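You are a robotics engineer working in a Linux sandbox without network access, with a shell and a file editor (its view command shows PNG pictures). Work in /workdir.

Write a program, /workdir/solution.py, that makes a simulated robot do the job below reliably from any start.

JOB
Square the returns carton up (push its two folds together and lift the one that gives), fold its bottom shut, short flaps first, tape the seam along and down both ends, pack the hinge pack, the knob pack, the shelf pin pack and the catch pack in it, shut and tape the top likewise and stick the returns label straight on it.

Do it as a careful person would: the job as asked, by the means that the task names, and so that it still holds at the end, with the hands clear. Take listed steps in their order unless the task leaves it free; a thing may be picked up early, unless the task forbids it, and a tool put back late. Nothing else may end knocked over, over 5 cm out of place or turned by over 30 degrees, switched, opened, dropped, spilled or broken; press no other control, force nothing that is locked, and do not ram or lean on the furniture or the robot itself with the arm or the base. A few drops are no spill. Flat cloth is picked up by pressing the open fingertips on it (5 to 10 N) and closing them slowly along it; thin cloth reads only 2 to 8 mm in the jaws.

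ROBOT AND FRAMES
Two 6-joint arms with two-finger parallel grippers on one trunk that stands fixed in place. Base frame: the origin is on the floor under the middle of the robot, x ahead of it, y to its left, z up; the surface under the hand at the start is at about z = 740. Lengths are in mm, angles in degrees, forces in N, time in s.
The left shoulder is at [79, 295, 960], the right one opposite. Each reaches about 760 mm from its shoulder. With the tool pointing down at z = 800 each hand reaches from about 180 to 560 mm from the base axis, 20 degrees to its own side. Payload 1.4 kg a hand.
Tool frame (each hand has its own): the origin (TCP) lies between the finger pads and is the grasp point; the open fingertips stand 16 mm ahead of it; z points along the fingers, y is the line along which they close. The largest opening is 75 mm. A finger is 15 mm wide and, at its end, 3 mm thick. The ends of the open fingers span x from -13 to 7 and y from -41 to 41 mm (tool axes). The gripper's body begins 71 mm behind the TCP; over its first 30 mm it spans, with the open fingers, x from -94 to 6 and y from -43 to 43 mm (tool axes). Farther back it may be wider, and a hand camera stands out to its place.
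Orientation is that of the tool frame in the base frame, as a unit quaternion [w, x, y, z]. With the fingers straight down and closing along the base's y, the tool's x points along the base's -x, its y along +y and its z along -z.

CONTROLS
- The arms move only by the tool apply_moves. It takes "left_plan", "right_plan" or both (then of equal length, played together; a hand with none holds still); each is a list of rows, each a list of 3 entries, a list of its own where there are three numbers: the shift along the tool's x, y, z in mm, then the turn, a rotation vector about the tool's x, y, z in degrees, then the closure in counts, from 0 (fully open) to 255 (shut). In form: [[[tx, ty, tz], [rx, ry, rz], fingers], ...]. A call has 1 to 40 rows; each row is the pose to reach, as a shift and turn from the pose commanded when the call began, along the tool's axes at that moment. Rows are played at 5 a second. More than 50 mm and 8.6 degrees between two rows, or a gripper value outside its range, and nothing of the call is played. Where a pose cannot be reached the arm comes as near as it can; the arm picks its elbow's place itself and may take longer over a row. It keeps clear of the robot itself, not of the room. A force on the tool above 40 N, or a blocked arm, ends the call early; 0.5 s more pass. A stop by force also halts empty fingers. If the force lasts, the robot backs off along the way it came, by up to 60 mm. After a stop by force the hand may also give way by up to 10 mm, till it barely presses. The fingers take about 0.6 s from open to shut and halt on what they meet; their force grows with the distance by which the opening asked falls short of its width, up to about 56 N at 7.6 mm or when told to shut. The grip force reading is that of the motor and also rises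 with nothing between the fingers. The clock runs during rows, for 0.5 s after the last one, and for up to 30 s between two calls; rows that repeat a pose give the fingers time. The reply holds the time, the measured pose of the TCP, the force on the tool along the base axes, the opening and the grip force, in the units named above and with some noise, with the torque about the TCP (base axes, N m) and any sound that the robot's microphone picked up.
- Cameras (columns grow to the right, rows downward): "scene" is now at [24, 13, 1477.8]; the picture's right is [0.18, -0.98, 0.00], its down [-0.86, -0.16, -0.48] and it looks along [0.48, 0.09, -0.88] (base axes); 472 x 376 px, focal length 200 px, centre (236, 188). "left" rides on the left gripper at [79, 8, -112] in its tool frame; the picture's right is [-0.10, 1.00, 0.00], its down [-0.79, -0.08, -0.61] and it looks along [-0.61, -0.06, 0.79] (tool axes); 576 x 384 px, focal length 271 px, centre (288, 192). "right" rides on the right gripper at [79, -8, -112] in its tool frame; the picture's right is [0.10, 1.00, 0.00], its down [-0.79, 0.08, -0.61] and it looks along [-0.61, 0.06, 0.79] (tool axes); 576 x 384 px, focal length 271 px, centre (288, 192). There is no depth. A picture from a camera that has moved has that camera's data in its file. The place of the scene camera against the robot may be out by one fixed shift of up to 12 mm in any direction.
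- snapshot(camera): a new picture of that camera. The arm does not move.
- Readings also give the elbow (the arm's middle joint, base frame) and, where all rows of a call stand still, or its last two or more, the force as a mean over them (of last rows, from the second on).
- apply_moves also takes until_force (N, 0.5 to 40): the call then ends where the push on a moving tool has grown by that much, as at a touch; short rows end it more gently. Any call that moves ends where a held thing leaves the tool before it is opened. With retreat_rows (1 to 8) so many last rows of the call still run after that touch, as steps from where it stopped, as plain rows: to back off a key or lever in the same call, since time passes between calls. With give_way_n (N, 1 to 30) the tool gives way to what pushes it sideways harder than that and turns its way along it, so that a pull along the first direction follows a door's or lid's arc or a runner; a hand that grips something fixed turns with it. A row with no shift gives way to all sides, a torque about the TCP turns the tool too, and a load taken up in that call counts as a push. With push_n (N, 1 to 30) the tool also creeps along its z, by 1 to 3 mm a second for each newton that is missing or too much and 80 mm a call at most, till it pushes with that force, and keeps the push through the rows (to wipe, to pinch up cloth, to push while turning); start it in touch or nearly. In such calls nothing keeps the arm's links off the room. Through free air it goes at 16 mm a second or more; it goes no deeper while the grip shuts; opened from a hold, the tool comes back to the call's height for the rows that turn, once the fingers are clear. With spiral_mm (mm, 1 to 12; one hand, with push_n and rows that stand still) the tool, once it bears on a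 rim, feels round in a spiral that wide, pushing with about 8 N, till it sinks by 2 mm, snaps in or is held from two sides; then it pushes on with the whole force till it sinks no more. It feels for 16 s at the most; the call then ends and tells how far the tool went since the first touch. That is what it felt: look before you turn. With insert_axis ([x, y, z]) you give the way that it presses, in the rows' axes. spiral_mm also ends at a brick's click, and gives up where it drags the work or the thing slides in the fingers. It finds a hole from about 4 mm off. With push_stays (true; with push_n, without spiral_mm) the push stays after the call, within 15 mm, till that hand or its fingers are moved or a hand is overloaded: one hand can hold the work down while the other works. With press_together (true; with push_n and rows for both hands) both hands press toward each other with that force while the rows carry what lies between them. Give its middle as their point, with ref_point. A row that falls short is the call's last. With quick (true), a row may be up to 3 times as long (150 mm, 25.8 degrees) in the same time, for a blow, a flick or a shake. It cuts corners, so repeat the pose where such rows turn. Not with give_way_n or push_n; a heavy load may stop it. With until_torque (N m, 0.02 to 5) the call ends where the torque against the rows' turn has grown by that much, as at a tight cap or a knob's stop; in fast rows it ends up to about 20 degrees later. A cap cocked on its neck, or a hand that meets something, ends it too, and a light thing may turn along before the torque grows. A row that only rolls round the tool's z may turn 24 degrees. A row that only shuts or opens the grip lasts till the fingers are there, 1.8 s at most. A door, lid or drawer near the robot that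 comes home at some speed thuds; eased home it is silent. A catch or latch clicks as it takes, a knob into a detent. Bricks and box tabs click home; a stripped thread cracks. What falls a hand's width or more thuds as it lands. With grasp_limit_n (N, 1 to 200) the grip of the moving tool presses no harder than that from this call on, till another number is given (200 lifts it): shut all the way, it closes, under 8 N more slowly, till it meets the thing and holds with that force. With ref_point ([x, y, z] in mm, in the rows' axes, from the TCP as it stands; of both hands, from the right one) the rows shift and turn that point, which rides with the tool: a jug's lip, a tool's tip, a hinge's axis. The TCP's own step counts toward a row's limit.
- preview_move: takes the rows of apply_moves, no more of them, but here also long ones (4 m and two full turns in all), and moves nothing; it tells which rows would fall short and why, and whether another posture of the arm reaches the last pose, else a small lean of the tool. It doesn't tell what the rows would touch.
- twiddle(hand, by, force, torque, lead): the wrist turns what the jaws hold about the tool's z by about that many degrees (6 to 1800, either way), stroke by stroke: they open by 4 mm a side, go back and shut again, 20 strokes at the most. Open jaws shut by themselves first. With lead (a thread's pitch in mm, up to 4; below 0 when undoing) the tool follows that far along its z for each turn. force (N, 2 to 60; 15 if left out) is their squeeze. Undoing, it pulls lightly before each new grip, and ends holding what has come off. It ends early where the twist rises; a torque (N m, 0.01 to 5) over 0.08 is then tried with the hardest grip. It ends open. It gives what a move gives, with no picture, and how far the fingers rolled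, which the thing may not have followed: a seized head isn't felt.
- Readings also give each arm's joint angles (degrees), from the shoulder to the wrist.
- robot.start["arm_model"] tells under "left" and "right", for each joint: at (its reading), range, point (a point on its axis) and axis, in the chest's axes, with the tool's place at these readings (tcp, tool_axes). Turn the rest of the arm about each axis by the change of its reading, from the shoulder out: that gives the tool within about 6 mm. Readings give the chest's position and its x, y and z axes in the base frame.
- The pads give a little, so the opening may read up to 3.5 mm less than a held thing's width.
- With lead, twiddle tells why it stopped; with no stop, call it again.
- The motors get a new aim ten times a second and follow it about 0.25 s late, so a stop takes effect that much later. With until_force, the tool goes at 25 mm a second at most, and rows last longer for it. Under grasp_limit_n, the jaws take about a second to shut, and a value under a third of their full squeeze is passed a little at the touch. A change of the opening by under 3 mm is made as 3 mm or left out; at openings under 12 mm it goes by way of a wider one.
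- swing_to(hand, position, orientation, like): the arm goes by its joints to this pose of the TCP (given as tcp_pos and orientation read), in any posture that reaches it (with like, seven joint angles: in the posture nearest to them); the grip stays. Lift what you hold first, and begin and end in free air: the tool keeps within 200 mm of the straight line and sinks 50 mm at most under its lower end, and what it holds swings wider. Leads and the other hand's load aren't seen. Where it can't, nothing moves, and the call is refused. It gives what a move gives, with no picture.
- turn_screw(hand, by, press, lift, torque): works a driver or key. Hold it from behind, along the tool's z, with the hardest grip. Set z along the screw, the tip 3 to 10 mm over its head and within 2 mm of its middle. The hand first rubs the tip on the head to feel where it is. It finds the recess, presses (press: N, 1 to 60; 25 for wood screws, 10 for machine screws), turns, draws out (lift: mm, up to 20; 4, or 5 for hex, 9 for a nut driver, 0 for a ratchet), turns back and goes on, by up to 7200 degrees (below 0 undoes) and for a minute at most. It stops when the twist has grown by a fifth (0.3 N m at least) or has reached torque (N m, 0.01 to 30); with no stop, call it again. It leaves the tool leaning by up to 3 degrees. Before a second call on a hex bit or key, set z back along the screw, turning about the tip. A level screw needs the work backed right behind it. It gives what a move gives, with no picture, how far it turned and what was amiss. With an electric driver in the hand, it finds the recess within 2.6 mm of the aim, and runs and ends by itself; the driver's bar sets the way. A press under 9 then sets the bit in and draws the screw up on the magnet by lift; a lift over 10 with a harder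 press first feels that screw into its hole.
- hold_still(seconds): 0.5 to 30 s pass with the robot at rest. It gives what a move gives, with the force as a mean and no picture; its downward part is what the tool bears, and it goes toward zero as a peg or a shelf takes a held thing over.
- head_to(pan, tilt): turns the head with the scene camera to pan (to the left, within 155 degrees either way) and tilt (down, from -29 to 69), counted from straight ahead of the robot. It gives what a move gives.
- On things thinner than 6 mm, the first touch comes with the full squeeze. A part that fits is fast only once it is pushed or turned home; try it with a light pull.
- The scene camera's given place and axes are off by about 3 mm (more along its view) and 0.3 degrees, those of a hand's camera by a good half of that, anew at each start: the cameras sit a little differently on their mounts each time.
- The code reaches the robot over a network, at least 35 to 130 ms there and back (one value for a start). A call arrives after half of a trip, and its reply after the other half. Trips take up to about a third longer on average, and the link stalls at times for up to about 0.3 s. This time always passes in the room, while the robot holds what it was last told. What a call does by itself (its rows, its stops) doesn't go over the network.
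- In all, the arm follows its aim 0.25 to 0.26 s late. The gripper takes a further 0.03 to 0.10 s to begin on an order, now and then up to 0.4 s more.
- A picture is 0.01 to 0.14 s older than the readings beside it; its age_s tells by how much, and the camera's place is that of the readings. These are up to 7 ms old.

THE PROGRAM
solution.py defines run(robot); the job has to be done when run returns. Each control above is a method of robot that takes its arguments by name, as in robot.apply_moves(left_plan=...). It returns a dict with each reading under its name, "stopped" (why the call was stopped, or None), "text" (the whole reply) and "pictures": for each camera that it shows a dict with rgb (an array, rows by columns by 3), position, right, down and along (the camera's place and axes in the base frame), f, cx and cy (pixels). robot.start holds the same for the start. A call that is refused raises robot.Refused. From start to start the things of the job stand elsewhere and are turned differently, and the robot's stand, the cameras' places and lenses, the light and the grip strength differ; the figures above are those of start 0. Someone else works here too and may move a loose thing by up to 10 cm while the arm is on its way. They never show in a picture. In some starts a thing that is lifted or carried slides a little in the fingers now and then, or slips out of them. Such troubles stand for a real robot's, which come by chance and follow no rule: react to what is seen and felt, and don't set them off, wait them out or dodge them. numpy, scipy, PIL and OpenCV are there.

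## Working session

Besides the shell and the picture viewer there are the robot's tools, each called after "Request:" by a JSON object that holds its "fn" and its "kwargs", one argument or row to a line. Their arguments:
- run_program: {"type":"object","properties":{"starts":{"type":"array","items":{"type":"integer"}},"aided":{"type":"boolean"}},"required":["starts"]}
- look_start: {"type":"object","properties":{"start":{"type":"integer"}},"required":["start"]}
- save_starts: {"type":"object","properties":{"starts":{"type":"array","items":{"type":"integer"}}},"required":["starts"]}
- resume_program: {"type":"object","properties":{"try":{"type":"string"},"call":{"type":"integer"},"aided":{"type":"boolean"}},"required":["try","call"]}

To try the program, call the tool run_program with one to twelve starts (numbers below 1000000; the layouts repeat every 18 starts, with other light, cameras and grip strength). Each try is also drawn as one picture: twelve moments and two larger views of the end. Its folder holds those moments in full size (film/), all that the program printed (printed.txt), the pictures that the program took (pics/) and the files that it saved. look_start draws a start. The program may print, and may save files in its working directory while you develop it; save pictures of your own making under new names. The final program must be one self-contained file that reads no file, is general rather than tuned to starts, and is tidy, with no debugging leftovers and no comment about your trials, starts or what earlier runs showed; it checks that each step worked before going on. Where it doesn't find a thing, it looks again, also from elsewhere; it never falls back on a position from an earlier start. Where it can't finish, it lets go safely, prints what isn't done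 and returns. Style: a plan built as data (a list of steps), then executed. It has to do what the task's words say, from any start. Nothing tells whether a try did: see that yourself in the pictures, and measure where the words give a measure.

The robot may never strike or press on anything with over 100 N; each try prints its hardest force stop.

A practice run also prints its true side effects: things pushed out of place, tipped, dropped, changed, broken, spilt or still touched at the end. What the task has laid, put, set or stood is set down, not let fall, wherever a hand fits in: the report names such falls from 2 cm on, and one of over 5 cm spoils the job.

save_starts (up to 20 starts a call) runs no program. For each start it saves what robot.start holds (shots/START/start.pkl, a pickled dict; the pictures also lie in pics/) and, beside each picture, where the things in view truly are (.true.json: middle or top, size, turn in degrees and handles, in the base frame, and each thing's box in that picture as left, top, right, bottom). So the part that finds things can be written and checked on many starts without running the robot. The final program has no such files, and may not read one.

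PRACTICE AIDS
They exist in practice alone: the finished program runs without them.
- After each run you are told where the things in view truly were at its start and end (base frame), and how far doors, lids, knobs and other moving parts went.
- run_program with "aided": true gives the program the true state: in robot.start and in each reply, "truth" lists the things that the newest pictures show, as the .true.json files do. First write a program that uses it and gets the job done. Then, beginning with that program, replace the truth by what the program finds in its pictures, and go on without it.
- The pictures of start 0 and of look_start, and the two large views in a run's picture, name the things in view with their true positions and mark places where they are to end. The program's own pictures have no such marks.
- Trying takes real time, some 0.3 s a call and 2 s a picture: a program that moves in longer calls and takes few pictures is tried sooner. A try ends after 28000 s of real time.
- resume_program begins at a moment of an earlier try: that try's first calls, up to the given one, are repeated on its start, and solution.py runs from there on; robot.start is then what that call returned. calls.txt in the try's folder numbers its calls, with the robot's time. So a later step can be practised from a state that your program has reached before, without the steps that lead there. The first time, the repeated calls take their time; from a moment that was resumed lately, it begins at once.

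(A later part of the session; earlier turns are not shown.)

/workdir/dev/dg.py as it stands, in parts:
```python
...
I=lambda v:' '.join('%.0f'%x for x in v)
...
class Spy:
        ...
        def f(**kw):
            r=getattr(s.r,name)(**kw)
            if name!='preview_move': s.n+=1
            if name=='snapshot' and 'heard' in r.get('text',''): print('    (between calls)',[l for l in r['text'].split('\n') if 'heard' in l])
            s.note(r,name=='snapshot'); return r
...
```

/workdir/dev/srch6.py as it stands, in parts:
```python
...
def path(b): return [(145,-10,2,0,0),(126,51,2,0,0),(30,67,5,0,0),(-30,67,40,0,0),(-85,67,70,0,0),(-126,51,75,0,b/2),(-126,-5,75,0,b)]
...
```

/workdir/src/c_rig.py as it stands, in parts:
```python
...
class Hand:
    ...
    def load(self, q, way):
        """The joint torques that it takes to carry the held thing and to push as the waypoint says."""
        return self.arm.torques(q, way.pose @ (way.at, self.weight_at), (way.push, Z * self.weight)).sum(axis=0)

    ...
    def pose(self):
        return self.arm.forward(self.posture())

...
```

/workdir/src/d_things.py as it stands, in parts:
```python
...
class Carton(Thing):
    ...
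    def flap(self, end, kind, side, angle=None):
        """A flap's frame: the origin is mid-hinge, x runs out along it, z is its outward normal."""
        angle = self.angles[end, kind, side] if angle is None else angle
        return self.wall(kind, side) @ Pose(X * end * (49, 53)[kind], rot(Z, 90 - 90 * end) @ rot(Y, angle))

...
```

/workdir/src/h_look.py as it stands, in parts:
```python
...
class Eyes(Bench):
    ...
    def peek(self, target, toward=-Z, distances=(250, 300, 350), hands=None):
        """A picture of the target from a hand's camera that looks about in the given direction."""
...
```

View /workdir/runs/125_start82/film.png

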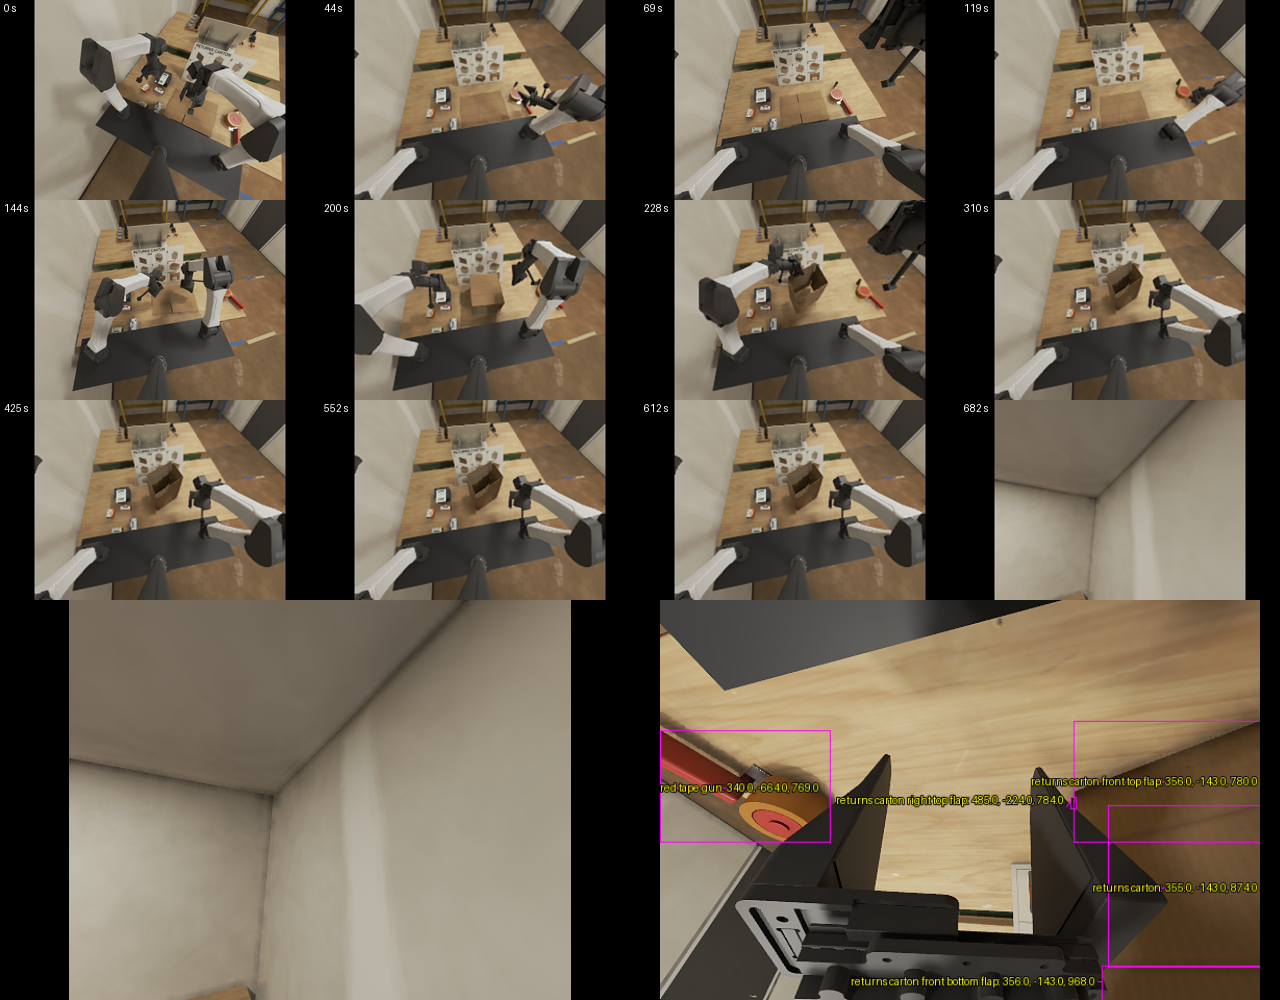

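```bash
cd /workdir; for s in 82 72 63; do echo == $s; tail -4 runs/125_start$s/calls.txt | cut -c1-330; done; sed -n 110,135p runs/125_start82/calls.txt | cut -c1-200; for s in 63 68 75; do echo == $s; grep -n -B7 -A1 "left the tool" runs/125_start$s/log.txt | cut -c1-170 | grep -v "plan\|STEP"; done; ls runs/125_start63/pics | sed -n '/^27/p'
```

```text
== 82
607 677.4 s apply_moves
608 678.3 s apply_moves
609 678.6 s snapshot
610 681.6 s head_to
== 72
607 665.1 s apply_moves
608 665.9 s apply_moves
609 666.1 s snapshot
610 669.1 s head_to
== 63
804 1015.4 s apply_moves
805 1016.2 s apply_moves
806 1016.5 s snapshot
807 1019.5 s head_to
110 253.4 s snapshot
111 259.8 s apply_moves
112 259.8 s snapshot
113 261.4 s apply_moves
114 261.5 s snapshot
115 265.8 s apply_moves
116 270.9 s apply_moves
117 271.0 s snapshot
118 278.9 s apply_moves
119 279.0 s snapshot
120 281.6 s apply_moves
121 281.7 s snapshot
122 286.6 s apply_moves
123 287.5 s apply_moves
124 288.3 s apply_moves
125 289.1 s apply_moves
126 289.9 s apply_moves
127 290.8 s apply_moves
128 291.6 s apply_moves
129 292.4 s apply_moves
130 293.2 s apply_moves
131 294.0 s apply_moves
132 294.8 s apply_moves
133 295.6 s apply_moves
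134 296.4 s apply_moves
135 297.2 s apply_moves
== 63
61-   look 249 slr 0.73 carton 413 -140 874 y-72 [1 88 84 46 48] ERR -0 -1 0|0 0 1 [-1 -1 -4 0 2] moved 5 2
62-== shift 134 at call 249, clock 437, real 797, cpu 72
63-   look 253 sr 0.82 tape g 350 -659 769 y21 ERR 1 1 0|-0 -0 -0 moved 1 0
64-   look 258 sr 0.82 tape g 350 -661 824 y21 ERR 0 1 0|-1 1 -0 moved 3 1
65-      slip 2 1 gap 21.8/54
66-   look 261 sl 0.76 carton 415 -141 872 y-72 [2 88 89 46 47] ERR 2 -2 -2|0 0 1 [-0 -0 0 0 0] moved 3 1
67-[264] r p=477 -318 1094 e=-0 0 -0|0 0 -0 F=0 0 -0 g=0/26 q=-14 -16 133 -26 59 -9
68:    STOP 264 stopped in row 7 (right hand): the held thing left the tool; the commanded pose is now the measured one
69:tape the bottom: a move was cut short: stopped in row 7 (right hand): the held thing left the tool; the commanded pose is now the measured one
70-    anchor right 3 4 10 -> -0 -0 3 False
== 68
56-   look 222 slr 0.79 carton 429 -121 874 y-85 [2 90 90 47 47] ERR -0 -2 -0|0 0 1 [-0 1 1 1 1] moved 3 0
57-== shift 134 at call 222, clock 399, real 771, cpu 72
58-   look 226 sr 0.79 tape g 349 -660 769 y19 ERR 1 -1 0|-0 -0 -0 moved 0 0
59-   look 231 sr 0.78 tape g 348 -660 823 y19 ERR 0 0 0|-1 1 -1 moved 4 2
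60-      slip 2 2 gap 21.6/53
61-   look 234 sl 0.82 carton 432 -121 871 y-84 [2 87 87 46 46] ERR 2 -2 -3|0 0 1 [-0 -2 -2 -0 -0] moved 4 1
62-[236] r p=477 -466 1000 e=-0 -0 -0|-0 0 -0 F=-0 -1 0 g=0/39 q=-28 2 113 7 84 35
63:    STOP 236 stopped in row 15 (right hand): the held thing left the tool; the commanded pose is now the measured one
64:tape the bottom: a move was cut short: stopped in row 15 (right hand): the held thing left the tool; the commanded pose is now the measured one
65-    anchor right 2 2 9 -> -0 2 -0 False
== 75
2-  gauge -2 1 0 -0.3 errs 1 1 2 2 2 1 1 1
3-== survey at call 34, clock 68, real 183, cpu 32
5-   look 37 sr 0.79 tape g 446 -593 769 y0 ERR -2 2 0|0 0 -0 moved 2 0
6-   look 42 sr 0.77 tape g 450 -595 824 y1 ERR 1 2 -2|1 0 0 moved 5 1
7-      slip 6 1 gap 21.8/58
8-[43] r p=291 -702 836 e=-0 0 -0|0 0 -0 F=-0 1 -0 g=0/39 q=-64 44 74 56 66 -82
9:    STOP 43 stopped in row 6 (right hand): the held thing left the tool; the commanded pose is now the measured one
10:lay the tape gun ready: a move was cut short: stopped in row 6 (right hand): the held thing left the tool; the commanded pose is now the measured one
11-    anchor right -1 2 -4 -> -1 -2 -4 False
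--
211-== crease_long at call 634, clock 1071, real 1926, cpu 147
213-   look 638 sr 0.78 tape g 346 -659 769 y20 ERR 2 2 0|0 0 0 moved 1 0
214-   look 643 sr 0.79 tape g 345 -659 822 y19 ERR 1 1 -1|0 1 -0 moved 3 1
215-      slip 2 1 gap 21.8/58
216-   look 646 sl 0.83 carton 397 -155 794 y-95 [0 87 87 45 46] ERR 1 -2 -1|0 0 -1 [0 0 -0 -0 0] moved 2 1
217-[648] r p=403 -528 968 e=-0 0 -0|-0 0 -0 F=0 -1 -0 g=0/30 q=-38 -5 130 -4 89 37
218:    STOP 648 stopped in row 14 (right hand): the held thing left the tool; the commanded pose is now the measured one
219:tape the top: a move was cut short: stopped in row 14 (right hand): the held thing left the tool; the commanded pose is now the measured one
220-    anchor right 4 0 3 -> 1 1 2 False
271_scene.json
271_scene.png
272_left.json
272_left.png
273_right.json
273_right.png
276_scene.json
276_scene.png
277_right.json
277_right.png
```

```bash
cd /workdir; cat dev/mos.py | head -30; ls runs/125_start63/pics | tr '\n' ' ' | cut -c1400-2200; grep -n "" runs/125_start63/log.txt | sed -n 70,90p | cut -c1-200
```

```text
# mos.py out files... : mosaic, 2 columns
import sys,cv2,numpy as np
ims=[cv2.resize(cv2.imread(f),(576,384)) for f in sys.argv[1:]]
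ims+=[0*ims[0]]*(len(ims)%2)
cv2.imwrite('/tmp/a.png',np.vstack([np.hstack(ims[k:k+2]) for k in range(0,len(ims),2)]))
json 146_scene.png 147_left.json 147_left.png 148_right.json 148_right.png 155_scene.json 155_scene.png 156_left.json 156_left.png 157_right.json 157_right.png 160_scene.json 160_scene.png 161_left.json 161_left.png 162_right.json 162_right.png 168_scene.json 168_scene.png 169_left.json 169_left.png 170_right.json 170_right.png 171_scene.json 171_scene.png 172_left.json 172_left.png 173_right.json 173_right.png 177_scene.json 177_scene.png 178_left.json 178_left.png 179_right.json 179_right.png 187_scene.json 187_scene.png 188_left.json 188_left.png 189_right.json 189_right.png 190_scene.json 190_scene.png 191_left.json 191_left.png 192_right.json 192_right.png 195_scene.json 195_scene.png 196_right.json 196_right.png 209_scene.json 209_scene.png 210_left.json 210_left.png 211_scene.json 21
70:    anchor right 3 4 10 -> -0 -0 3 False
71:   look 272 s 0.72 carton 425 -156 872 y-72 [-0 88 88 79 73] moved 18 0
72:   look 273 s 0.73 carton 426 -157 872 y-72 [1 88 88 79 63] moved 1 0
73:   look 275 s 0.43 tape g 605 -552 769 y-45 moved 368 135
74:   look 277 rs 0.42 tape g 602 -551 769 y-45 ERR 41 -34 -20|-0 -0 -167 tilt90 moved 367 134
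75:   look 279 rrs 0.42 tape g 602 -551 769 y-45 moved 367 134
76:   look 281 rrrs 0.42 tape g 602 -551 769 y-45 moved 367 134
77:[293] l p=170 176 1471 e=0 0 0|0 0 0 F=1 0 1 g=75/0 q=-31 -32 76 -31 14 70
78:    STOP 293 ["left hand out of reach, approached as far as the arm can: row 2 (row 2: the arm can't take that pose from this posture; short by 15.0 mm and 2.0 degrees)"]
79:[293] l p=170 176 1471 e=0 0 0|0 0 0 F=1 0 1 g=75/0 q=-31 -32 76 -31 14 70
80:    STOP 293 ["left hand out of reach, approached as far as the arm can: row 2 (row 2: the arm can't take that pose from this posture; short by 15.0 mm and 2.0 degrees)"]
81:tape the bottom: a move was cut short: left hand out of reach, approached as far as the arm can: row 2 (row 2: the arm can't take that pose from this posture; short by 15.0 mm and 2.0 degrees)
82:    anchor left 3 -2 3 -> 1 -1 1 False
83:   look 300 s 0.52 carton 425 -155 871 y-72 [-1 88 88 83 60] moved 2 0
84:   look 301 s 0.54 carton 426 -155 871 y-72 [-0 88 88 85 57] moved 3 0
85:        ^^^^^^^^
87:    yield from _iterencode_dict(o, _current_indent_level)
89:    yield from chunks
```

```bash
cd /workdir; P=runs/125_start63/pics; python3 dev/mos.py $P/273_right.png $P/276_scene.png $P/277_right.png $P/279_right.png $P/281_right.png $P/299_scene.png 2>&1 || ls $P | tail -40; cat src/b_arm.py
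```

```text
[ WARN:0@0.047] global loadsave.cpp:275 findDecoder imread_('runs/125_start63/pics/279_right.png'): can't open/read file: check file path/integrity
Traceback (most recent call last):
  File "/workdir/dev/mos.py", line 3, in <module>
    ims=[cv2.resize(cv2.imread(f),(576,384)) for f in sys.argv[1:]]
         ~~~~~~~~~~^^^^^^^^^^^^^^^^^^^^^^^^^
cv2.error: OpenCV(4.12.0) /io/opencv/modules/imgproc/src/resize.cpp:4208: error: (-215:Assertion failed) !ssize.empty() in function 'resize'

298_scene.json
298_scene.png
299_scene.json
299_scene.png
300_scene.json
300_scene.png
302_right.json
302_right.png
304_right.json
304_right.png
307_right.json
307_right.png
310_left.json
310_left.png
312_left.json
312_left.png
315_left.json
315_left.png
318_left.json
318_left.png
327_scene.json
327_scene.png
328_scene.json
328_scene.png
330_left.json
330_left.png
332_left.json
332_left.png
334_left.json
334_left.png
337_left.json
337_left.png
341_right.json
341_right.png
343_right.json
343_right.png
345_right.json
345_right.png
843_scene.json
843_scene.png
from a_geo import *


# ---------------------------------------------------------------- the arms

TIP = vec(-1, 0, 16)


def finger_outline():
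    """Points on the edges of one finger, whose pad lies in the plane y = 0."""
    levels = [(16, -8, 7, 3), (0, -25, 8, 7), (-20, -45, 9, 14), (-35, -66, 10, 22), (-48, -95, 10, 30),
              (-66, -95, 10, 30)]
    points = []
    for a, b in zip(levels, levels[1:]):
        for z, back, front, thick in line(a, b, 3)[:2]:
            for x in np.linspace(back, front, 2 + int((front - back) / 30)):
                points += [(x, 0, z, 0), (x, thick, z, 0)]
    return np.array(points)


FINGER = finger_outline()
GRIPPER = np.array([(x, y, -78, 8) for x in np.linspace(-86, -2, 5) for y in np.linspace(-37, 37, 4)]
                   + [(-44, 0, z, 30) for z in (-105, -125, -145, -166)] + [(-82, 0, -98, 14)]
                   + [(x, 0, -123, 5) for x in (0, 15, 30, 45, 60)], float)


class Arm:
    """Closed-form kinematics of one arm. Joint angles are in degrees; arrays of postures are allowed."""
    LOW = vec(-148, -88, 2, -88, 2, -118)
    HIGH = vec(173, 118, 175, 88, 178, 118)
    HUB, UPPER, FORE, CRANK, WRIST = 19.9, 264.1, 252.3, 13.82, 74.0
    TOOL = vec(43.95, 0, 166.3)
    # Degrees for each N m: how far the motors give, and how far the links bend beyond the motors' readings.
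    GIVE, FLEX = vec(0.29, 0.16, 0.2, 2.9, 3.8, 4.8), vec(0.05, 0.04, 0.07, 0.5, 0.8, 0.8)

    def __init__(self, hand):
        self.side = 1 if hand == "right" else -1
        self.base = Pose((60, -300 * self.side, 959.6))

    def joints(self, q):
        """Shoulder, elbow, wrist pitch joint and wrist centre."""
        out = rot(Z, self.side * q[..., 0])[..., 0]
        pitch = np.cumsum(q[..., 1:4], axis=-1) - (0, self.CRANK, 0)
        points = [out * self.HUB]
        for k, length in enumerate((self.UPPER, self.FORE, self.WRIST)):
            points.append(points[-1] + length * (out * sind(pitch[..., k, None]) + Z * cosd(pitch[..., k, None])))
        return [self.base @ point for point in points]

    def forward(self, q):
        s = self.side
        R = (self.base.R @ rot(Z, s * q[..., 0]) @ rot(Y, q[..., 1:4].sum(-1) - 180) @ rot(X, s * (90 - q[..., 4]))
             @ DOWN @ rot(Z, s * q[..., 5]))
        return Pose(self.joints(q)[3] + R @ self.TOOL, R)

    def inverse(self, pose):
        """Joint angles for the pose, and the degrees left to the nearest joint stop."""
        s, pose = self.side, self.base.inv() @ pose
        w = pose.p - pose.R @ self.TOOL
        swing = heading(w)
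        R = rot(Z, -swing) @ pose.R
        yaw = np.degrees(np.arcsin(np.clip(R[..., 1, 2], -1, 1)))
        pitch = atan2d(R[..., 0, 2], R[..., 2, 2]) % 360
        r = norm(w[..., :2]) - self.HUB - self.WRIST * sind(pitch)
        z = w[..., 2] - self.WRIST * cosd(pitch)
        c = (r * r + z * z - self.UPPER ** 2 - self.FORE ** 2) / (2 * self.UPPER * self.FORE)
        bend = np.degrees(np.arccos(np.clip(c, -1, 1)))
        upper = atan2d(r, z) - atan2d(self.FORE * sind(bend), self.UPPER + self.FORE * cosd(bend))
        elbow = bend + self.CRANK
        q = np.stack([s * swing, upper, elbow, pitch - upper - elbow, 90 - s * yaw,
                      s * atan2d(R[..., 1, 0], R[..., 1, 1])], axis=-1)
        return q, self.room(q) - 200 * np.maximum(0, c - 1)

    def room(self, q):
        return np.minimum(np.minimum(q - self.LOW, self.HIGH - q).min(axis=-1), q[..., 2] - self.CRANK - 15)

    def torques(self, q, points, forces):
        """The torque about each joint (columns) of each force at its point (rows)."""
        s = self.side
        shoulder, elbow, wrist, centre = self.joints(q)
        swing = rot(Z, s * q[0])
        nod = swing @ rot(Y, q[1:4].sum() - 180)
        turns = np.array([s * Z, *[swing @ Y] * 3, -s * nod @ X, -s * nod @ rot(X, s * (90 - q[4])) @ Z])
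        levers = np.array(points)[:, None] - (self.base.p, shoulder, elbow, wrist, centre, centre)
        return (np.cross(levers, np.array(forces)[:, None]) * turns).sum(axis=-1) / 1000

    def sag(self, q):
        """How far the links bend under their own weight."""
        points = *self.joints(q)[1:], self.forward(q) @ (-37, 0, -111)
        borne = np.arange(6) < vec(2, 3, 4, 6)[:, None]
        return self.FLEX * (self.torques(q, points, np.outer((-12, -9, -4, -9), Z)) * borne).sum(axis=0)

    def tool_outline(self, gap):
        finger = FINGER + (0, gap / 2, 0, 0)
        return np.vstack([finger, finger * (1, -1, 1, 1), GRIPPER, [(82, -8 * self.side, -120, 17)]])

    def parts(self, q, gap):
        """The arm and its fingers, as sets of balls whose hulls cover them."""
        finger = FINGER + (0, gap / 2, 0, 0)
        rack = np.array([(x, y, -56, 2) for x in (-90, 12) for y in (-gap / 2 - 33, gap / 2 + 33)])
        parts = [finger, finger * (1, -1, 1, 1), rack, *np.split(self.tool_outline(gap)[2 * len(finger):], (20, 25))]
        return [carried(self.forward(q), part) for part in parts] + np.split(self.outline(q, finger[:0]), (4, 12))

    def outline(self, q, tool):
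        """Balls that cover the arm's links, after those that ride with the tool."""
        shoulder, elbow, wrist, centre = self.joints(q)
        hinge = rot(Z, self.side * q[..., 0])[..., 1]
        back = np.cross(hinge, centre - wrist) / -self.WRIST
        crank = elbow + 0.2 * (wrist - elbow) + 0.24 * np.cross(wrist - elbow, hinge)
        points = np.concatenate([line(shoulder, elbow, 6)[2:], [crank], line(elbow, wrist, 8)[1:],
                                 line(wrist + 30 * back, centre + 65 * back, 3), [centre + 35 * back]])
        points = np.moveaxis(points, 0, -2)
        radii = np.broadcast_to(np.r_[[45] * 4, 59, np.linspace(72, 45, 7), [34] * 3, 30], points.shape[:-1])
        links = np.concatenate([points, radii[..., None]], axis=-1)
        return np.concatenate([carried(self.forward(q), tool), links], axis=-2)
```

```bash
cd /workdir; P=runs/125_start63/pics; ls $P | grep png | sed -n '/^2[789]/p' | tr '\n' ' '; python3 dev/mos.py $P/273_right.png $P/276_scene.png $(ls $P/27[789]_right.png $P/28[0-4]_right.png | head -3) $P/299_scene.png; sed -n 280,300p runs/125_start63/calls.txt | tr '\n' ';'
```

```text
271_scene.png 272_left.png 273_right.png 276_scene.png 277_right.png 281_scene.png 282_right.png 284_scene.png 285_left.png 297_scene.png 298_scene.png 299_scene.png 280 519.3 s apply_moves;281 519.4 s snapshot;282 534.3 s apply_moves;283 540.0 s apply_moves;284 540.0 s snapshot;285 545.0 s apply_moves;286 545.1 s snapshot;287 546.7 s apply_moves;288 546.7 s snapshot;289 551.7 s apply_moves;290 555.3 s apply_moves;291 555.3 s snapshot;292 560.3 s apply_moves;293 561.7 s apply_moves;294 562.9 s apply_moves;295 564.1 s apply_moves;296 565.9 s apply_moves;297 569.9 s apply_moves;298 570.7 s swing_to;299 571.7 s apply_moves;300 571.7 s snapshot;
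```

View /tmp/a.png

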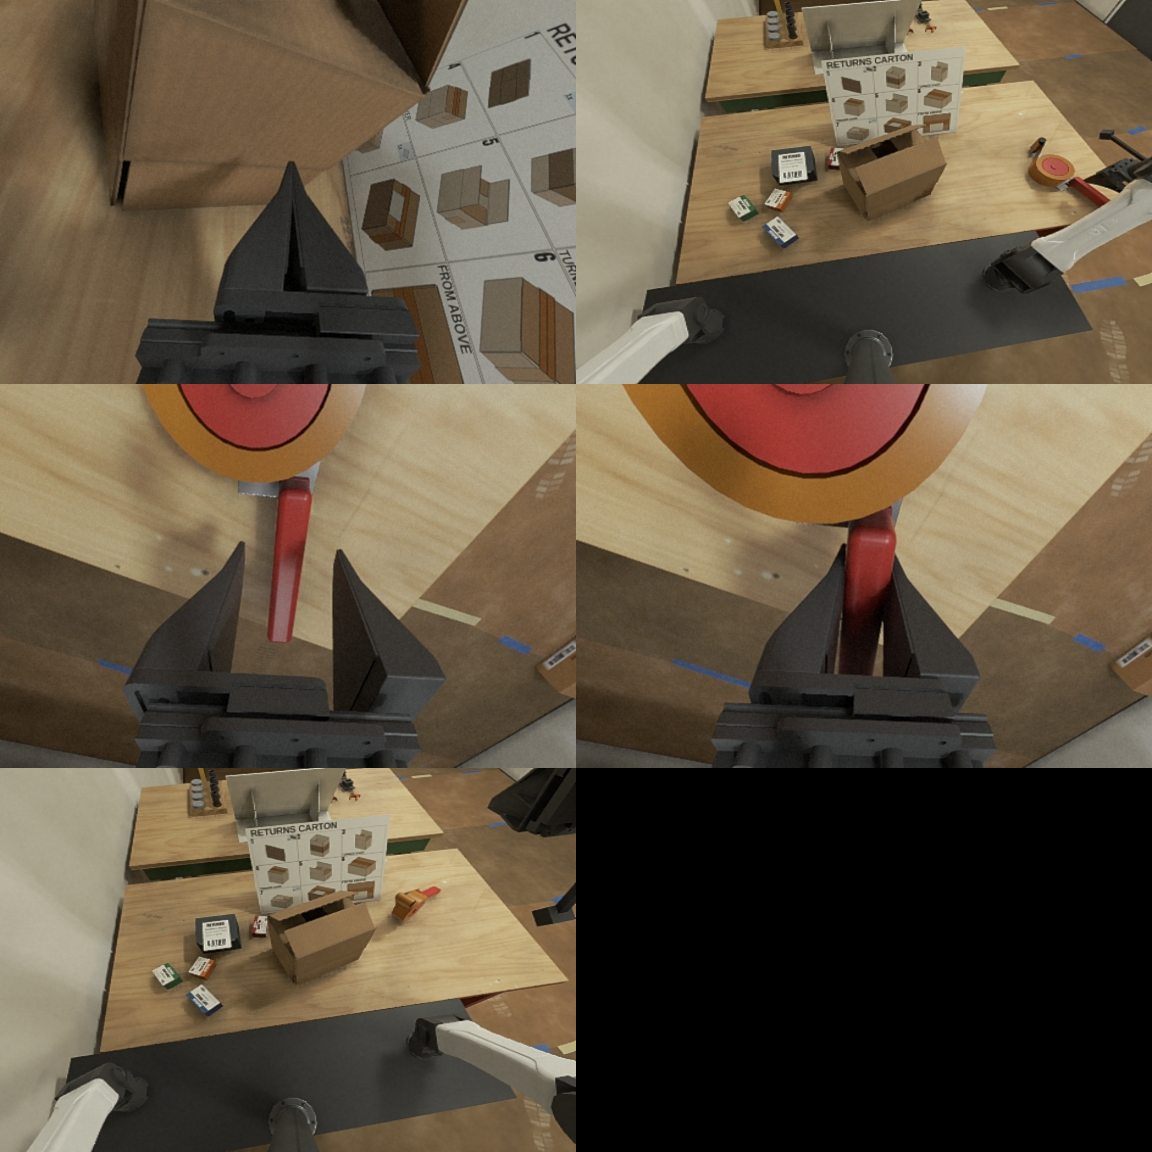

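```bash
cd /workdir; P=runs/125_start63/pics; python3 dev/mos.py $P/302_right.png $P/304_right.png $P/307_right.png $P/341_right.png; python3 - <<'E'
import sys,pickle,glob
sys.path.insert(0,'dev')
import os; os.environ['DRY']='1'
from dg import *
for k in (277,279):
    d=pickle.load(open(f'runs/125_start63/look{k}.pk','rb')); print(d['T'].get('red tape gun'))
E
```

```text
{'name': 'red tape gun', 'centre': [564.0, -520.0, 789.0], 'size': [307.0, 125.0, 58.0], 'yaw': 122.0, 'tilt': 90, 'foot_top_z': [676.0, 903.0], 'handles': [[614.0, -599.0, 772.0]]}
None
```

View /tmp/a.png

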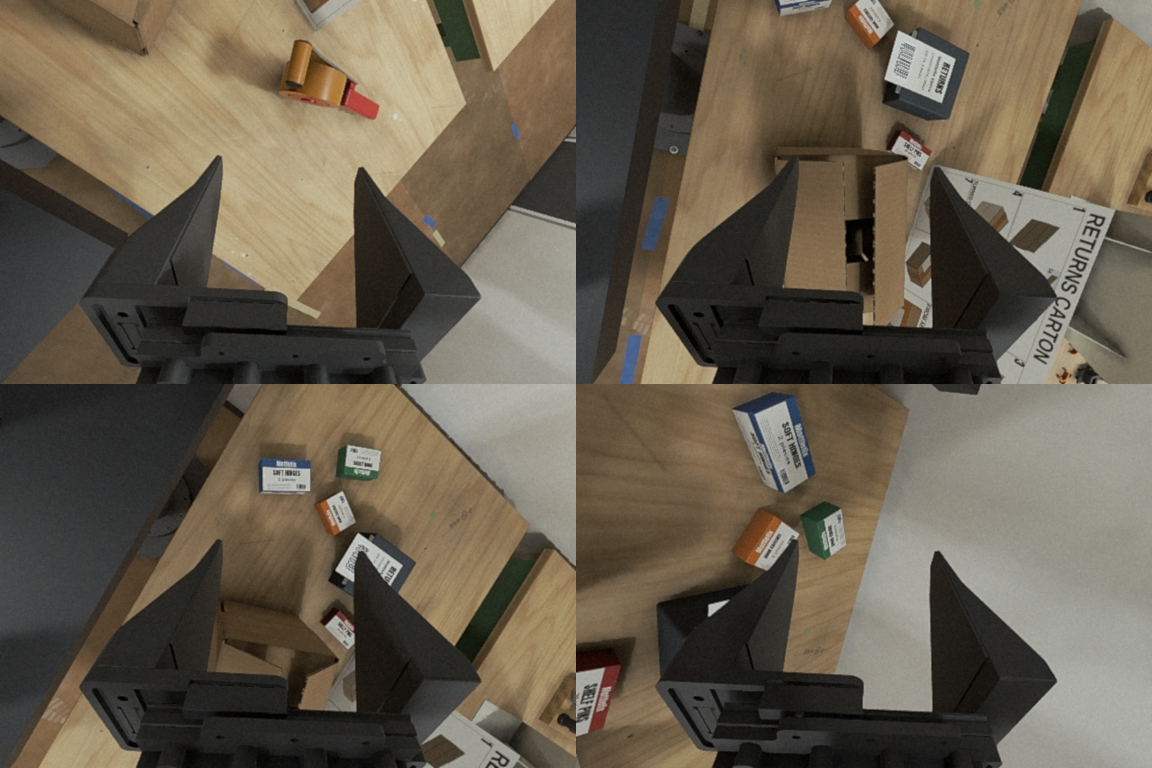

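```bash
cd /workdir; cat mk; for s in 72 71 70 63 68 61 75; do echo $s; grep -A4 "STEP 3" runs/125_start$s/log.txt | cut -c1-150 | tail -4; done; W=True PRE='g.verbose=True' ./mk 125_start82 91 3 4
```

```text
#!/bin/bash
# mk RUN CALL FROM TO : solution.py that resumes
cat > /workdir/solution.py <<EOF
import sys; sys.path.insert(0,'/workdir/dev')
from dg import *
def run(robot):
    g=D(robot); L,R=g.hands; g.watching=${W:-False}; g.cheat=${C:-False}
    $( [ "$1" != "-" ] && echo "g.resume('$1',$2); L,R=g.hands" )
    ${PRE}
    steps(g,$3,$4)
    ${POST}
    away(g)
EOF
72
  grip l stand the carton up: cost 37 room 14 17 24 44 61 43 44 40 32 16 clear 8 7 23 21 20 21 21 20 19 12
   look 96 sl 0.80 carton 429 -152 823 y-93 [-1 0 0 0 0] ERR 3 -10 -0|-1 0 0 [-5 0 0 0 -1] moved 9 1
   look 106 sl 0.51 carton 426 -123 871 y-74 [4 5 2 -3 7] ERR -16 -9 -3|0 0 -10 [-13 5 1 -5 6] moved 6 8
   look 108 s 0.36 carton 787 30 875 y-90 [-9 8 4 -8 1] moved 387 8
71
  grip l stand the carton up: cost 37 room 16 19 25 45 58 42 44 38 30 13 clear 10 7 30 30 29 30 30 29 27 29
   look 96 sl 0.70 carton 418 -180 823 y-96 [5 0 0 0 0] ERR -1 -2 -0|-1 0 0 [1 0 0 0 -0] moved 0 0
   look 106 sl 0.73 carton 452 -146 871 y-64 [13 1 -1 -0 2] ERR 2 -2 -3|0 0 1 [-1 1 -1 -0 1] moved 23 18
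== stand_up at call 106, clock 243, real 452, cpu 51
70
  grip l stand the carton up: cost 50 room 19 21 32 42 60 39 38 36 34 19 clear 16 7 25 13 8 8 8 7 7 40
   look 96 sl 0.75 carton 411 -174 823 y-91 [4 0 0 0 0] ERR -0 -2 -0|-1 0 -1 [0 0 0 0 -1] moved 1 1
   look 106 sl 0.70 carton 430 -142 872 y-85 [15 1 5 -8 1] ERR 2 -2 -2|0 0 1 [0 1 5 1 1] moved 8 1
== stand_up at call 106, clock 254, real 509, cpu 64
63
   look 110 sl 0.78 carton 416 -162 822 y-94 [4 0 0 0 0] ERR 1 -1 -1|-1 0 0 [1 0 0 0 -0] moved 1 0
   look 120 sl 0.73 carton 419 -129 873 y-73 [11 1 0 -6 1] ERR 2 -2 -1|0 0 2 [0 1 0 2 1] moved 14 1
== stand_up at call 120, clock 261, real 480, cpu 49
STEP 4 fold the bottom shut 120
68
  grip l stand the carton up: cost 51 room 14 18 27 34 49 36 36 33 31 24 clear 20 7 25 13 8 8 8 7 7 40
   look 96 sl 0.80 carton 415 -122 824 y-96 [4 0 0 0 0] ERR -1 -2 -0|-1 0 -1 [-0 0 0 -2 -0] moved 1 2
   look 106 sl 0.77 carton 432 -114 873 y-83 [17 1 -1 -1 1] ERR 2 -1 -1|0 0 2 [1 1 -0 1 1] moved 7 3
== stand_up at call 106, clock 234, real 464, cpu 50
61
  grip l stand the carton up: cost 51 room 19 21 32 40 55 39 38 36 34 20 clear 19 7 25 13 8 8 8 7 7 40
   look 96 sl 0.82 carton 415 -158 824 y-93 [3 0 0 0 0] ERR 1 -2 1|-1 0 -0 [0 1 -1 0 -1] moved 1 0
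   look 107 sl 0.81 carton 422 -141 873 y-83 [13 -1 1 -8 1] ERR 3 -2 -1|0 0 1 [-0 0 0 1 -0] moved 10 3
== stand_up at call 107, clock 240, real 460, cpu 45
75
  grip l stand the carton up: cost 63 room 9 12 22 37 53 31 31 29 27 27 clear 11 7 18 8 7 7 7 7 7 39
   look 145 sl 0.75 carton 392 -195 823 y-92 [3 0 0 0 0] ERR 2 -2 -0|-1 0 -0 [0 0 -1 1 -0] moved 1 0
   look 155 sl 0.73 carton 403 -181 874 y-85 [16 0 0 -5 0] ERR 1 -2 0|0 0 1 [-1 0 -0 3 -0] moved 16 9
== stand_up at call 155, clock 320, real 595, cpu 68
```

Request:
{"fn": "resume_program", "kwargs": {
  "try": "125_start82",
  "call": 91,
  "aided": true
}}

```text
start 82: the program ran to its end; ended at 265 s after 33 calls; force stops 0; side effects: none; picture: runs/126_start82/film.png
truly, at the start (base frame, mm): returns carton middle [330.0, -20.0, 742.0], turned -90.0 degrees; hinge pack middle [223.0, 143.0, 760.0], turned -3.0 degrees; returns carton inside top [283.0, -20.0, 823.0], turned -90.0 degrees; knob pack middle [196.0, 262.0, 759.0], turned 83.0 degrees; shelf pin pack middle [373.0, 201.0, 755.0], turned -99.0 degrees; catch pack middle [342.0, 317.0, 757.0], turned 166.0 degrees; returns label middle [460.0, 220.0, 815.0], turned -90.0 degrees; returns carton left bottom flap middle [240.0, 10.0, 748.0], turned to 0.0 degrees (shut 90.0, open 0.0); returns carton front bottom flap middle [236.0, -20.0, 742.0], turned to 0.0 degrees (shut 90.0, open 0.0); returns carton left wall middle [330.0, 10.0, 748.0], turned to 2.0 degrees (shut 90.0, open 0.0); label feeder middle [486.0, 220.0, 777.0], turned -90.0 degrees; returns carton back bottom flap middle [236.0, -180.0, 751.0], turned to 0.0 degrees (shut 90.0, open 0.0); returns carton back wall middle [330.0, -180.0,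 751.0], turned to 178.0 degrees (shut 90.0, open 0.0); returns carton left top flap middle [420.0, 10.0, 748.0], turned to 0.0 degrees (shut 90.0, open 0.0); returns carton front top flap middle [424.0, -20.0, 742.0], turned to 0.0 degrees (shut 90.0, open 0.0); returns carton back top flap middle [424.0, -180.0, 751.0], turned to 0.0 degrees (shut 90.0, open 0.0)
truly, at the end (base frame, mm): returns carton front bottom flap middle [356.0, -143.0, 968.0], turned to 1.3 degrees (shut 90.0, open 0.0); returns carton right bottom flap middle [484.0, -226.0, 964.0], turned to -0.0 degrees (shut 90.0, open 0.0)
truly, parts that move: returns carton left bottom flap turns from 90 (shut) to 0 (open) degrees: 0 at the start, 0 to 0 on the way, 0 at the end; returns carton front bottom flap turns from 90 (shut) to 0 (open) degrees: 0 at the start, 0 to 1.3 on the way, 1.3 at the end; returns carton left wall turns from 90 (shut) to 0 (open) degrees: 2 at the start, 2 to 135 on the way, 76.3 at the end; returns carton back bottom flap turns from 90 (shut) to 0 (open) degrees: 0 at the start, -1.9 to 1.2 on the way, -0.9 at the end; returns carton back wall turns from 90 (shut) to 0 (open) degrees: 178 at the start, 45 to 178 on the way, 103.7 at the end; returns carton left top flap turns from 90 (shut) to 0 (open) degrees: 0 at the start, 0 to 0 on the way, 0 at the end; returns carton front top flap turns from 90 (shut) to 0 (open) degrees: 0 at the start, 0 to 0.1 on the way, 0.1 at the end; returns carton back top flap turns from 90 (shut) to 0 (open) degrees: 0 at the start, 0 to 0.1 on the way, 0.1 at the end
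```

```bash
cd /workdir; ./lg 1 170 | head -40; P=runs/126_start82/pics; ls $P | grep png | tr '\n' ' '
```

```text
/workdir/runs/126_start82
STEP 3 stand it bottom up 91
[92] l p=296 301 1305 e=5 -0 2|-1 -1 -1 F=-1 -0 -1 g=0/41 q=-2 -30 76 61 89 1
[93] r p=293 -299 1298 e=-3 2 -5|-1 1 1 F=-1 -0 -1 g=10/0 q=1 -30 75 62 91 -2
  grip l stand the carton up: cost 45 room 9 12 20 38 56 43 43 40 36 22 clear 7 7 30 30 29 30 30 29 27 29
[94] l p=279 -105 900 e=4 -0 -5|0 1 1 F=-0 -0 2 g=54/0 q=62 29 147 -75 78 -68
   look 96 sl 0.80 carton 420 -129 822 y-95 [2 0 0 0 0] ERR 0 -5 -2|-1 0 -0 [-2 0 0 0 -0] moved 5 1
[97] l p=313 -110 908 e=2 -1 4|-1 -0 1 F=-2 2 1 g=54/0 q=57 31 142 -73 72 -70
[98] l p=312 -109 932 e=0 0 -3|0 0 0 F=1 -2 -3 g=33/52 q=57 24 142 -64 72 -70
   ## 99 pinched carton 419 -118 852 y-91 [13 -0 0 1 1] z -100 3 5 F 1 -2 -3 | -1 -0 -0
[100] l p=463 -106 1051 e=2 -0 4|-0 -2 0 F=-4 3 -3 g=32/47 q=35 30 75 14 47 -18
   ## 101 up carton 404 -130 930 y-66 [13 -0 0 -2 1] z -14 -1 99 F -4 3 -3 | -1 -1 0
[102] l p=466 -102 1020 e=0 2 -2|1 -0 0 F=0 -0 1 g=32/48 q=34 32 78 13 46 -18
   ## 103 down carton 401 -125 900 y-66 [13 -0 0 -2 1] z -10 -4 99 F 0 -0 1 | -1 -1 -1
[104] l p=492 -99 1007 e=2 2 0|1 -1 1 F=-5 4 -2 g=32/48 q=32 38 72 13 44 -18
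   ## 105 down carton 426 -123 888 y-65 [13 -0 0 -2 1] z -9 -3 100 F -5 4 -2 | -1 -1 0
[106] l p=518 -97 989 e=2 0 1|0 -1 0 F=-4 1 -1 g=32/47 q=30 45 64 16 41 -17
   ## 107 down carton 444 -123 875 y-65 [14 -0 0 -1 1] z -2 -1 100 F -4 1 -1 | -0 -1 -0
[108] l p=517 -98 988 e=1 0 0|0 -0 0 F=1 -1 1 g=40/0 q=30 45 64 16 41 -17
[109] l p=519 -99 1047 e=3 -1 -1|-0 -1 0 F=-3 1 -2 g=40/0 q=30 46 50 29 41 -18
   look 111 sl 0.48 carton 419 -118 873 y-77 [9 -2 -2 -8 8] ERR -26 4 -1|0 0 -12 [-4 -2 -2 -7 7] moved 11 5
[112] l p=294 296 1309 e=4 -5 5|0 -1 -1 F=-1 -1 0 g=40/0 q=2 -29 74 62 92 1
   look 113 s 0.59 carton 657 -33 873 y-84 [1 5 4 -2 1] moved 243 2
stand it bottom up: the carton had to be looked for
[114] l p=294 293 1307 e=0 -4 -1|0 0 -0 F=1 1 2 g=56/0 q=3 -29 74 63 92 1
[115] l p=238 293 1323 e=2 -4 1|-0 -1 -1 F=-0 1 -0 g=56/0 q=6 -33 67 72 95 2
[116] r p=292 -298 1299 e=-2 1 -1|-0 -0 0 F=0 -1 1 g=26/0 q=2 -31 75 62 92 -2
[117] r p=238 -302 1316 e=2 -2 1|0 -1 -1 F=0 -0 -2 g=26/0 q=0 -33 66 73 91 -2
[118] l p=287 301 1296 e=-3 -0 -7|-0 2 1 F=-0 -1 2 g=56/0 q=1 -30 75 65 92 2
[119] r p=290 -298 1296 e=-6 3 -7|-0 2 1 F=0 -0 1 g=26/0 q=1 -30 75 64 91 -2
   look 120 s 0.66 carton 444 -122 875 y-63 [13 -0 2 -1 3] moved 231 21
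   look 121 s 0.65 carton 445 -122 875 y-63 [13 0 2 0 2] moved 1 0
== recovered at call 122, clock 256, real 83, cpu 20
STEP 15 take the hands away 122
END 122 256 done
112_right.png 117_scene.png 118_left.png 121_scene.png 123_scene.png 125_scene.png 127_scene.png 129_scene.png 132_scene.png 133_left.png 135_scene.png 142_scene.png 143_scene.png 144_scene.png 145_scene.png 
```

```bash
cd /workdir; P=runs/126_start82; ls $P/film; python3 - <<'E'
import cv2,numpy as np
P='/workdir/runs/126_start82/pics/'
a=cv2.imread(P+'118_left.png')
c=[cv2.resize(cv2.imread(P+f'{k}_scene.png')[70:220,130:355],(576,384),interpolation=cv2.INTER_CUBIC) for k in (117,121,123)]
cv2.imwrite('/tmp/a.png',np.vstack([np.hstack([a,c[0]]),np.hstack(c[1:])]))
E
grep -h "left .* g=\|l p=.* g=" runs/*/log.txt | wc -l
```

```text
00_0s.png
01_18s.png
02_44s.png
03_66s.png
04_116s.png
05_144s.png
06_182s.png
07_214s.png
08_227s.png
09_235s.png
10_260s.png
11_265s.png
207
```

View /tmp/a.png

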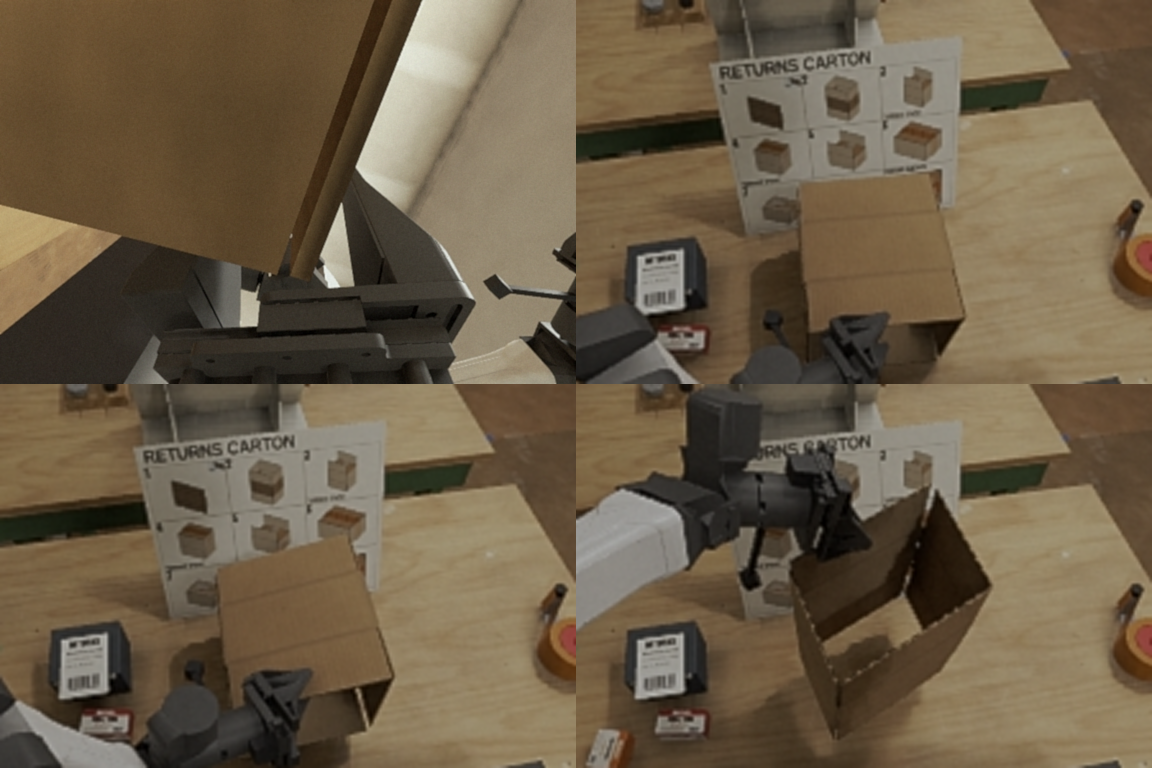

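```bash
cd /workdir; cat dev/stt.py; cat > /tmp/t.py <<'E'
import sys,os; sys.path.insert(0,'/workdir/dev'); os.environ['DRY']='1'
from dg import *
def states(run):
    out={}
    with open(glob.glob(f'/workdir/runs/{run}*/states.pk')[0],'rb') as f:
        while f.peek(1):
            k,v=pickle.load(f); out[k]=v
    return out
for run in ('125_start82','125_start72','125_start71','125_start70','125_start68','125_start61'):
    S=states(run); T,s=pickle.loads(zlib.decompress(S[97])); h=s['left']; c=s['carton']
    F=h.aim.pose.inv()@c.flap(1,1,1)
    T,s=pickle.loads(zlib.decompress(S[98]))
    print(run,'corners',I(F@vec(81,-108,0)),'|',I(F@vec(81,108,0)),'gap',s['left'].gap)
    for k in sorted(S):
        T,s=pickle.loads(zlib.decompress(S[k]))
        for h in s['hands']:
            if h.squeeze>30 and h.gap>2.5 and not h.thing and h.aim.gap==0: print(f'   {k}{h.name[0]}:{h.gap:.0f}',end='')
    print()
E
python3 /tmp/t.py
```

```text
import os,sys; os.environ['DRY']='1'; sys.path[:0]=['/workdir/dev','/workdir']
from dg import *
def state(run,call):
    mem={}
    with open(glob.glob(f'/workdir/runs/{run}*/states.pk')[0],'rb') as f:
        while f.peek(1): k,v=pickle.load(f); mem[k]=v
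    return pickle.loads(zlib.decompress(mem[max(k for k in mem if k<=call)]))[1]
125_start82 corners 12 -9 -97 | -62 -9 106 gap 33.0
   39r:22   47r:22   98l:33   99l:32   100l:32   101l:32   102l:32
125_start72 corners 20 -9 -120 | -54 -9 83 gap 32.9
   39r:22   47r:22   98l:33   99l:32   100l:32   101l:32   102l:32
125_start71 corners 11 -9 -94 | -63 -9 109 gap 32.8
   39r:22   47r:22   98l:33   99l:32   100l:32   101l:32   102l:32   113l:3   113r:3   114l:3   114r:3   115l:3   115r:3   163l:3   164l:3   165l:3   166l:3   167l:3   168l:3   179l:3   180l:3   181l:3   182l:3   210r:22   280r:22   331l:3   332l:3   333l:3   334l:3   335l:3   482l:3   482r:3   483l:3   483r:3   484l:3   484r:3   532l:3   533l:3   534l:3   535l:3   536l:3   537l:3   548l:3   549l:3   550l:3   551l:3   579r:22   649r:22   706r:22   714r:22
125_start70 corners -5 -15 -58 | -79 -15 145 gap 2.6
   39r:22   47r:22   98l:3   99l:3   100l:3   101l:3   102l:3   150l:3   151l:3   152l:3   153l:3   154l:3   155l:3   166l:3   167l:3   168l:3   169l:3   197r:22   265r:22   316l:3   317l:3   318l:3   319l:3   320l:3   491l:3   491r:3   492l:3   492r:3   493l:3   493r:3   541l:3   542l:3   543l:3   544l:3   545l:3   546l:3   557l:3   558l:3   559l:3   560l:3   588r:22   661r:22   718r:22   726r:22
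125_start68 corners -5 -15 -58 | -79 -15 145 gap 6.0
   39r:22   47r:22   99l:3   100l:3   101l:3   102l:3   150l:3   151l:3   152l:3   153l:3   154l:3   155l:3   167l:3   228r:22
125_start61 corners -5 -15 -58 | -79 -15 145 gap 2.7
   39r:22   47r:22   98l:3   99l:3   100l:3   101l:3   102l:3   115l:3   115r:3   116l:3   116r:3   117l:3   117r:3   165l:3   166l:3   167l:3   168l:3   169l:3   170l:3   181l:3   182l:3   183l:3   184l:3   212r:22   278r:22   329l:3   330l:3   331l:3   332l:3   333l:3   513l:3   513r:3   514l:3   514r:3   515l:3   515r:3   563l:3   564l:3   565l:3   566l:3   567l:3   568l:3   579l:3   580l:3   581l:3   582l:3   610r:22   680r:22   735r:22   743r:22
```

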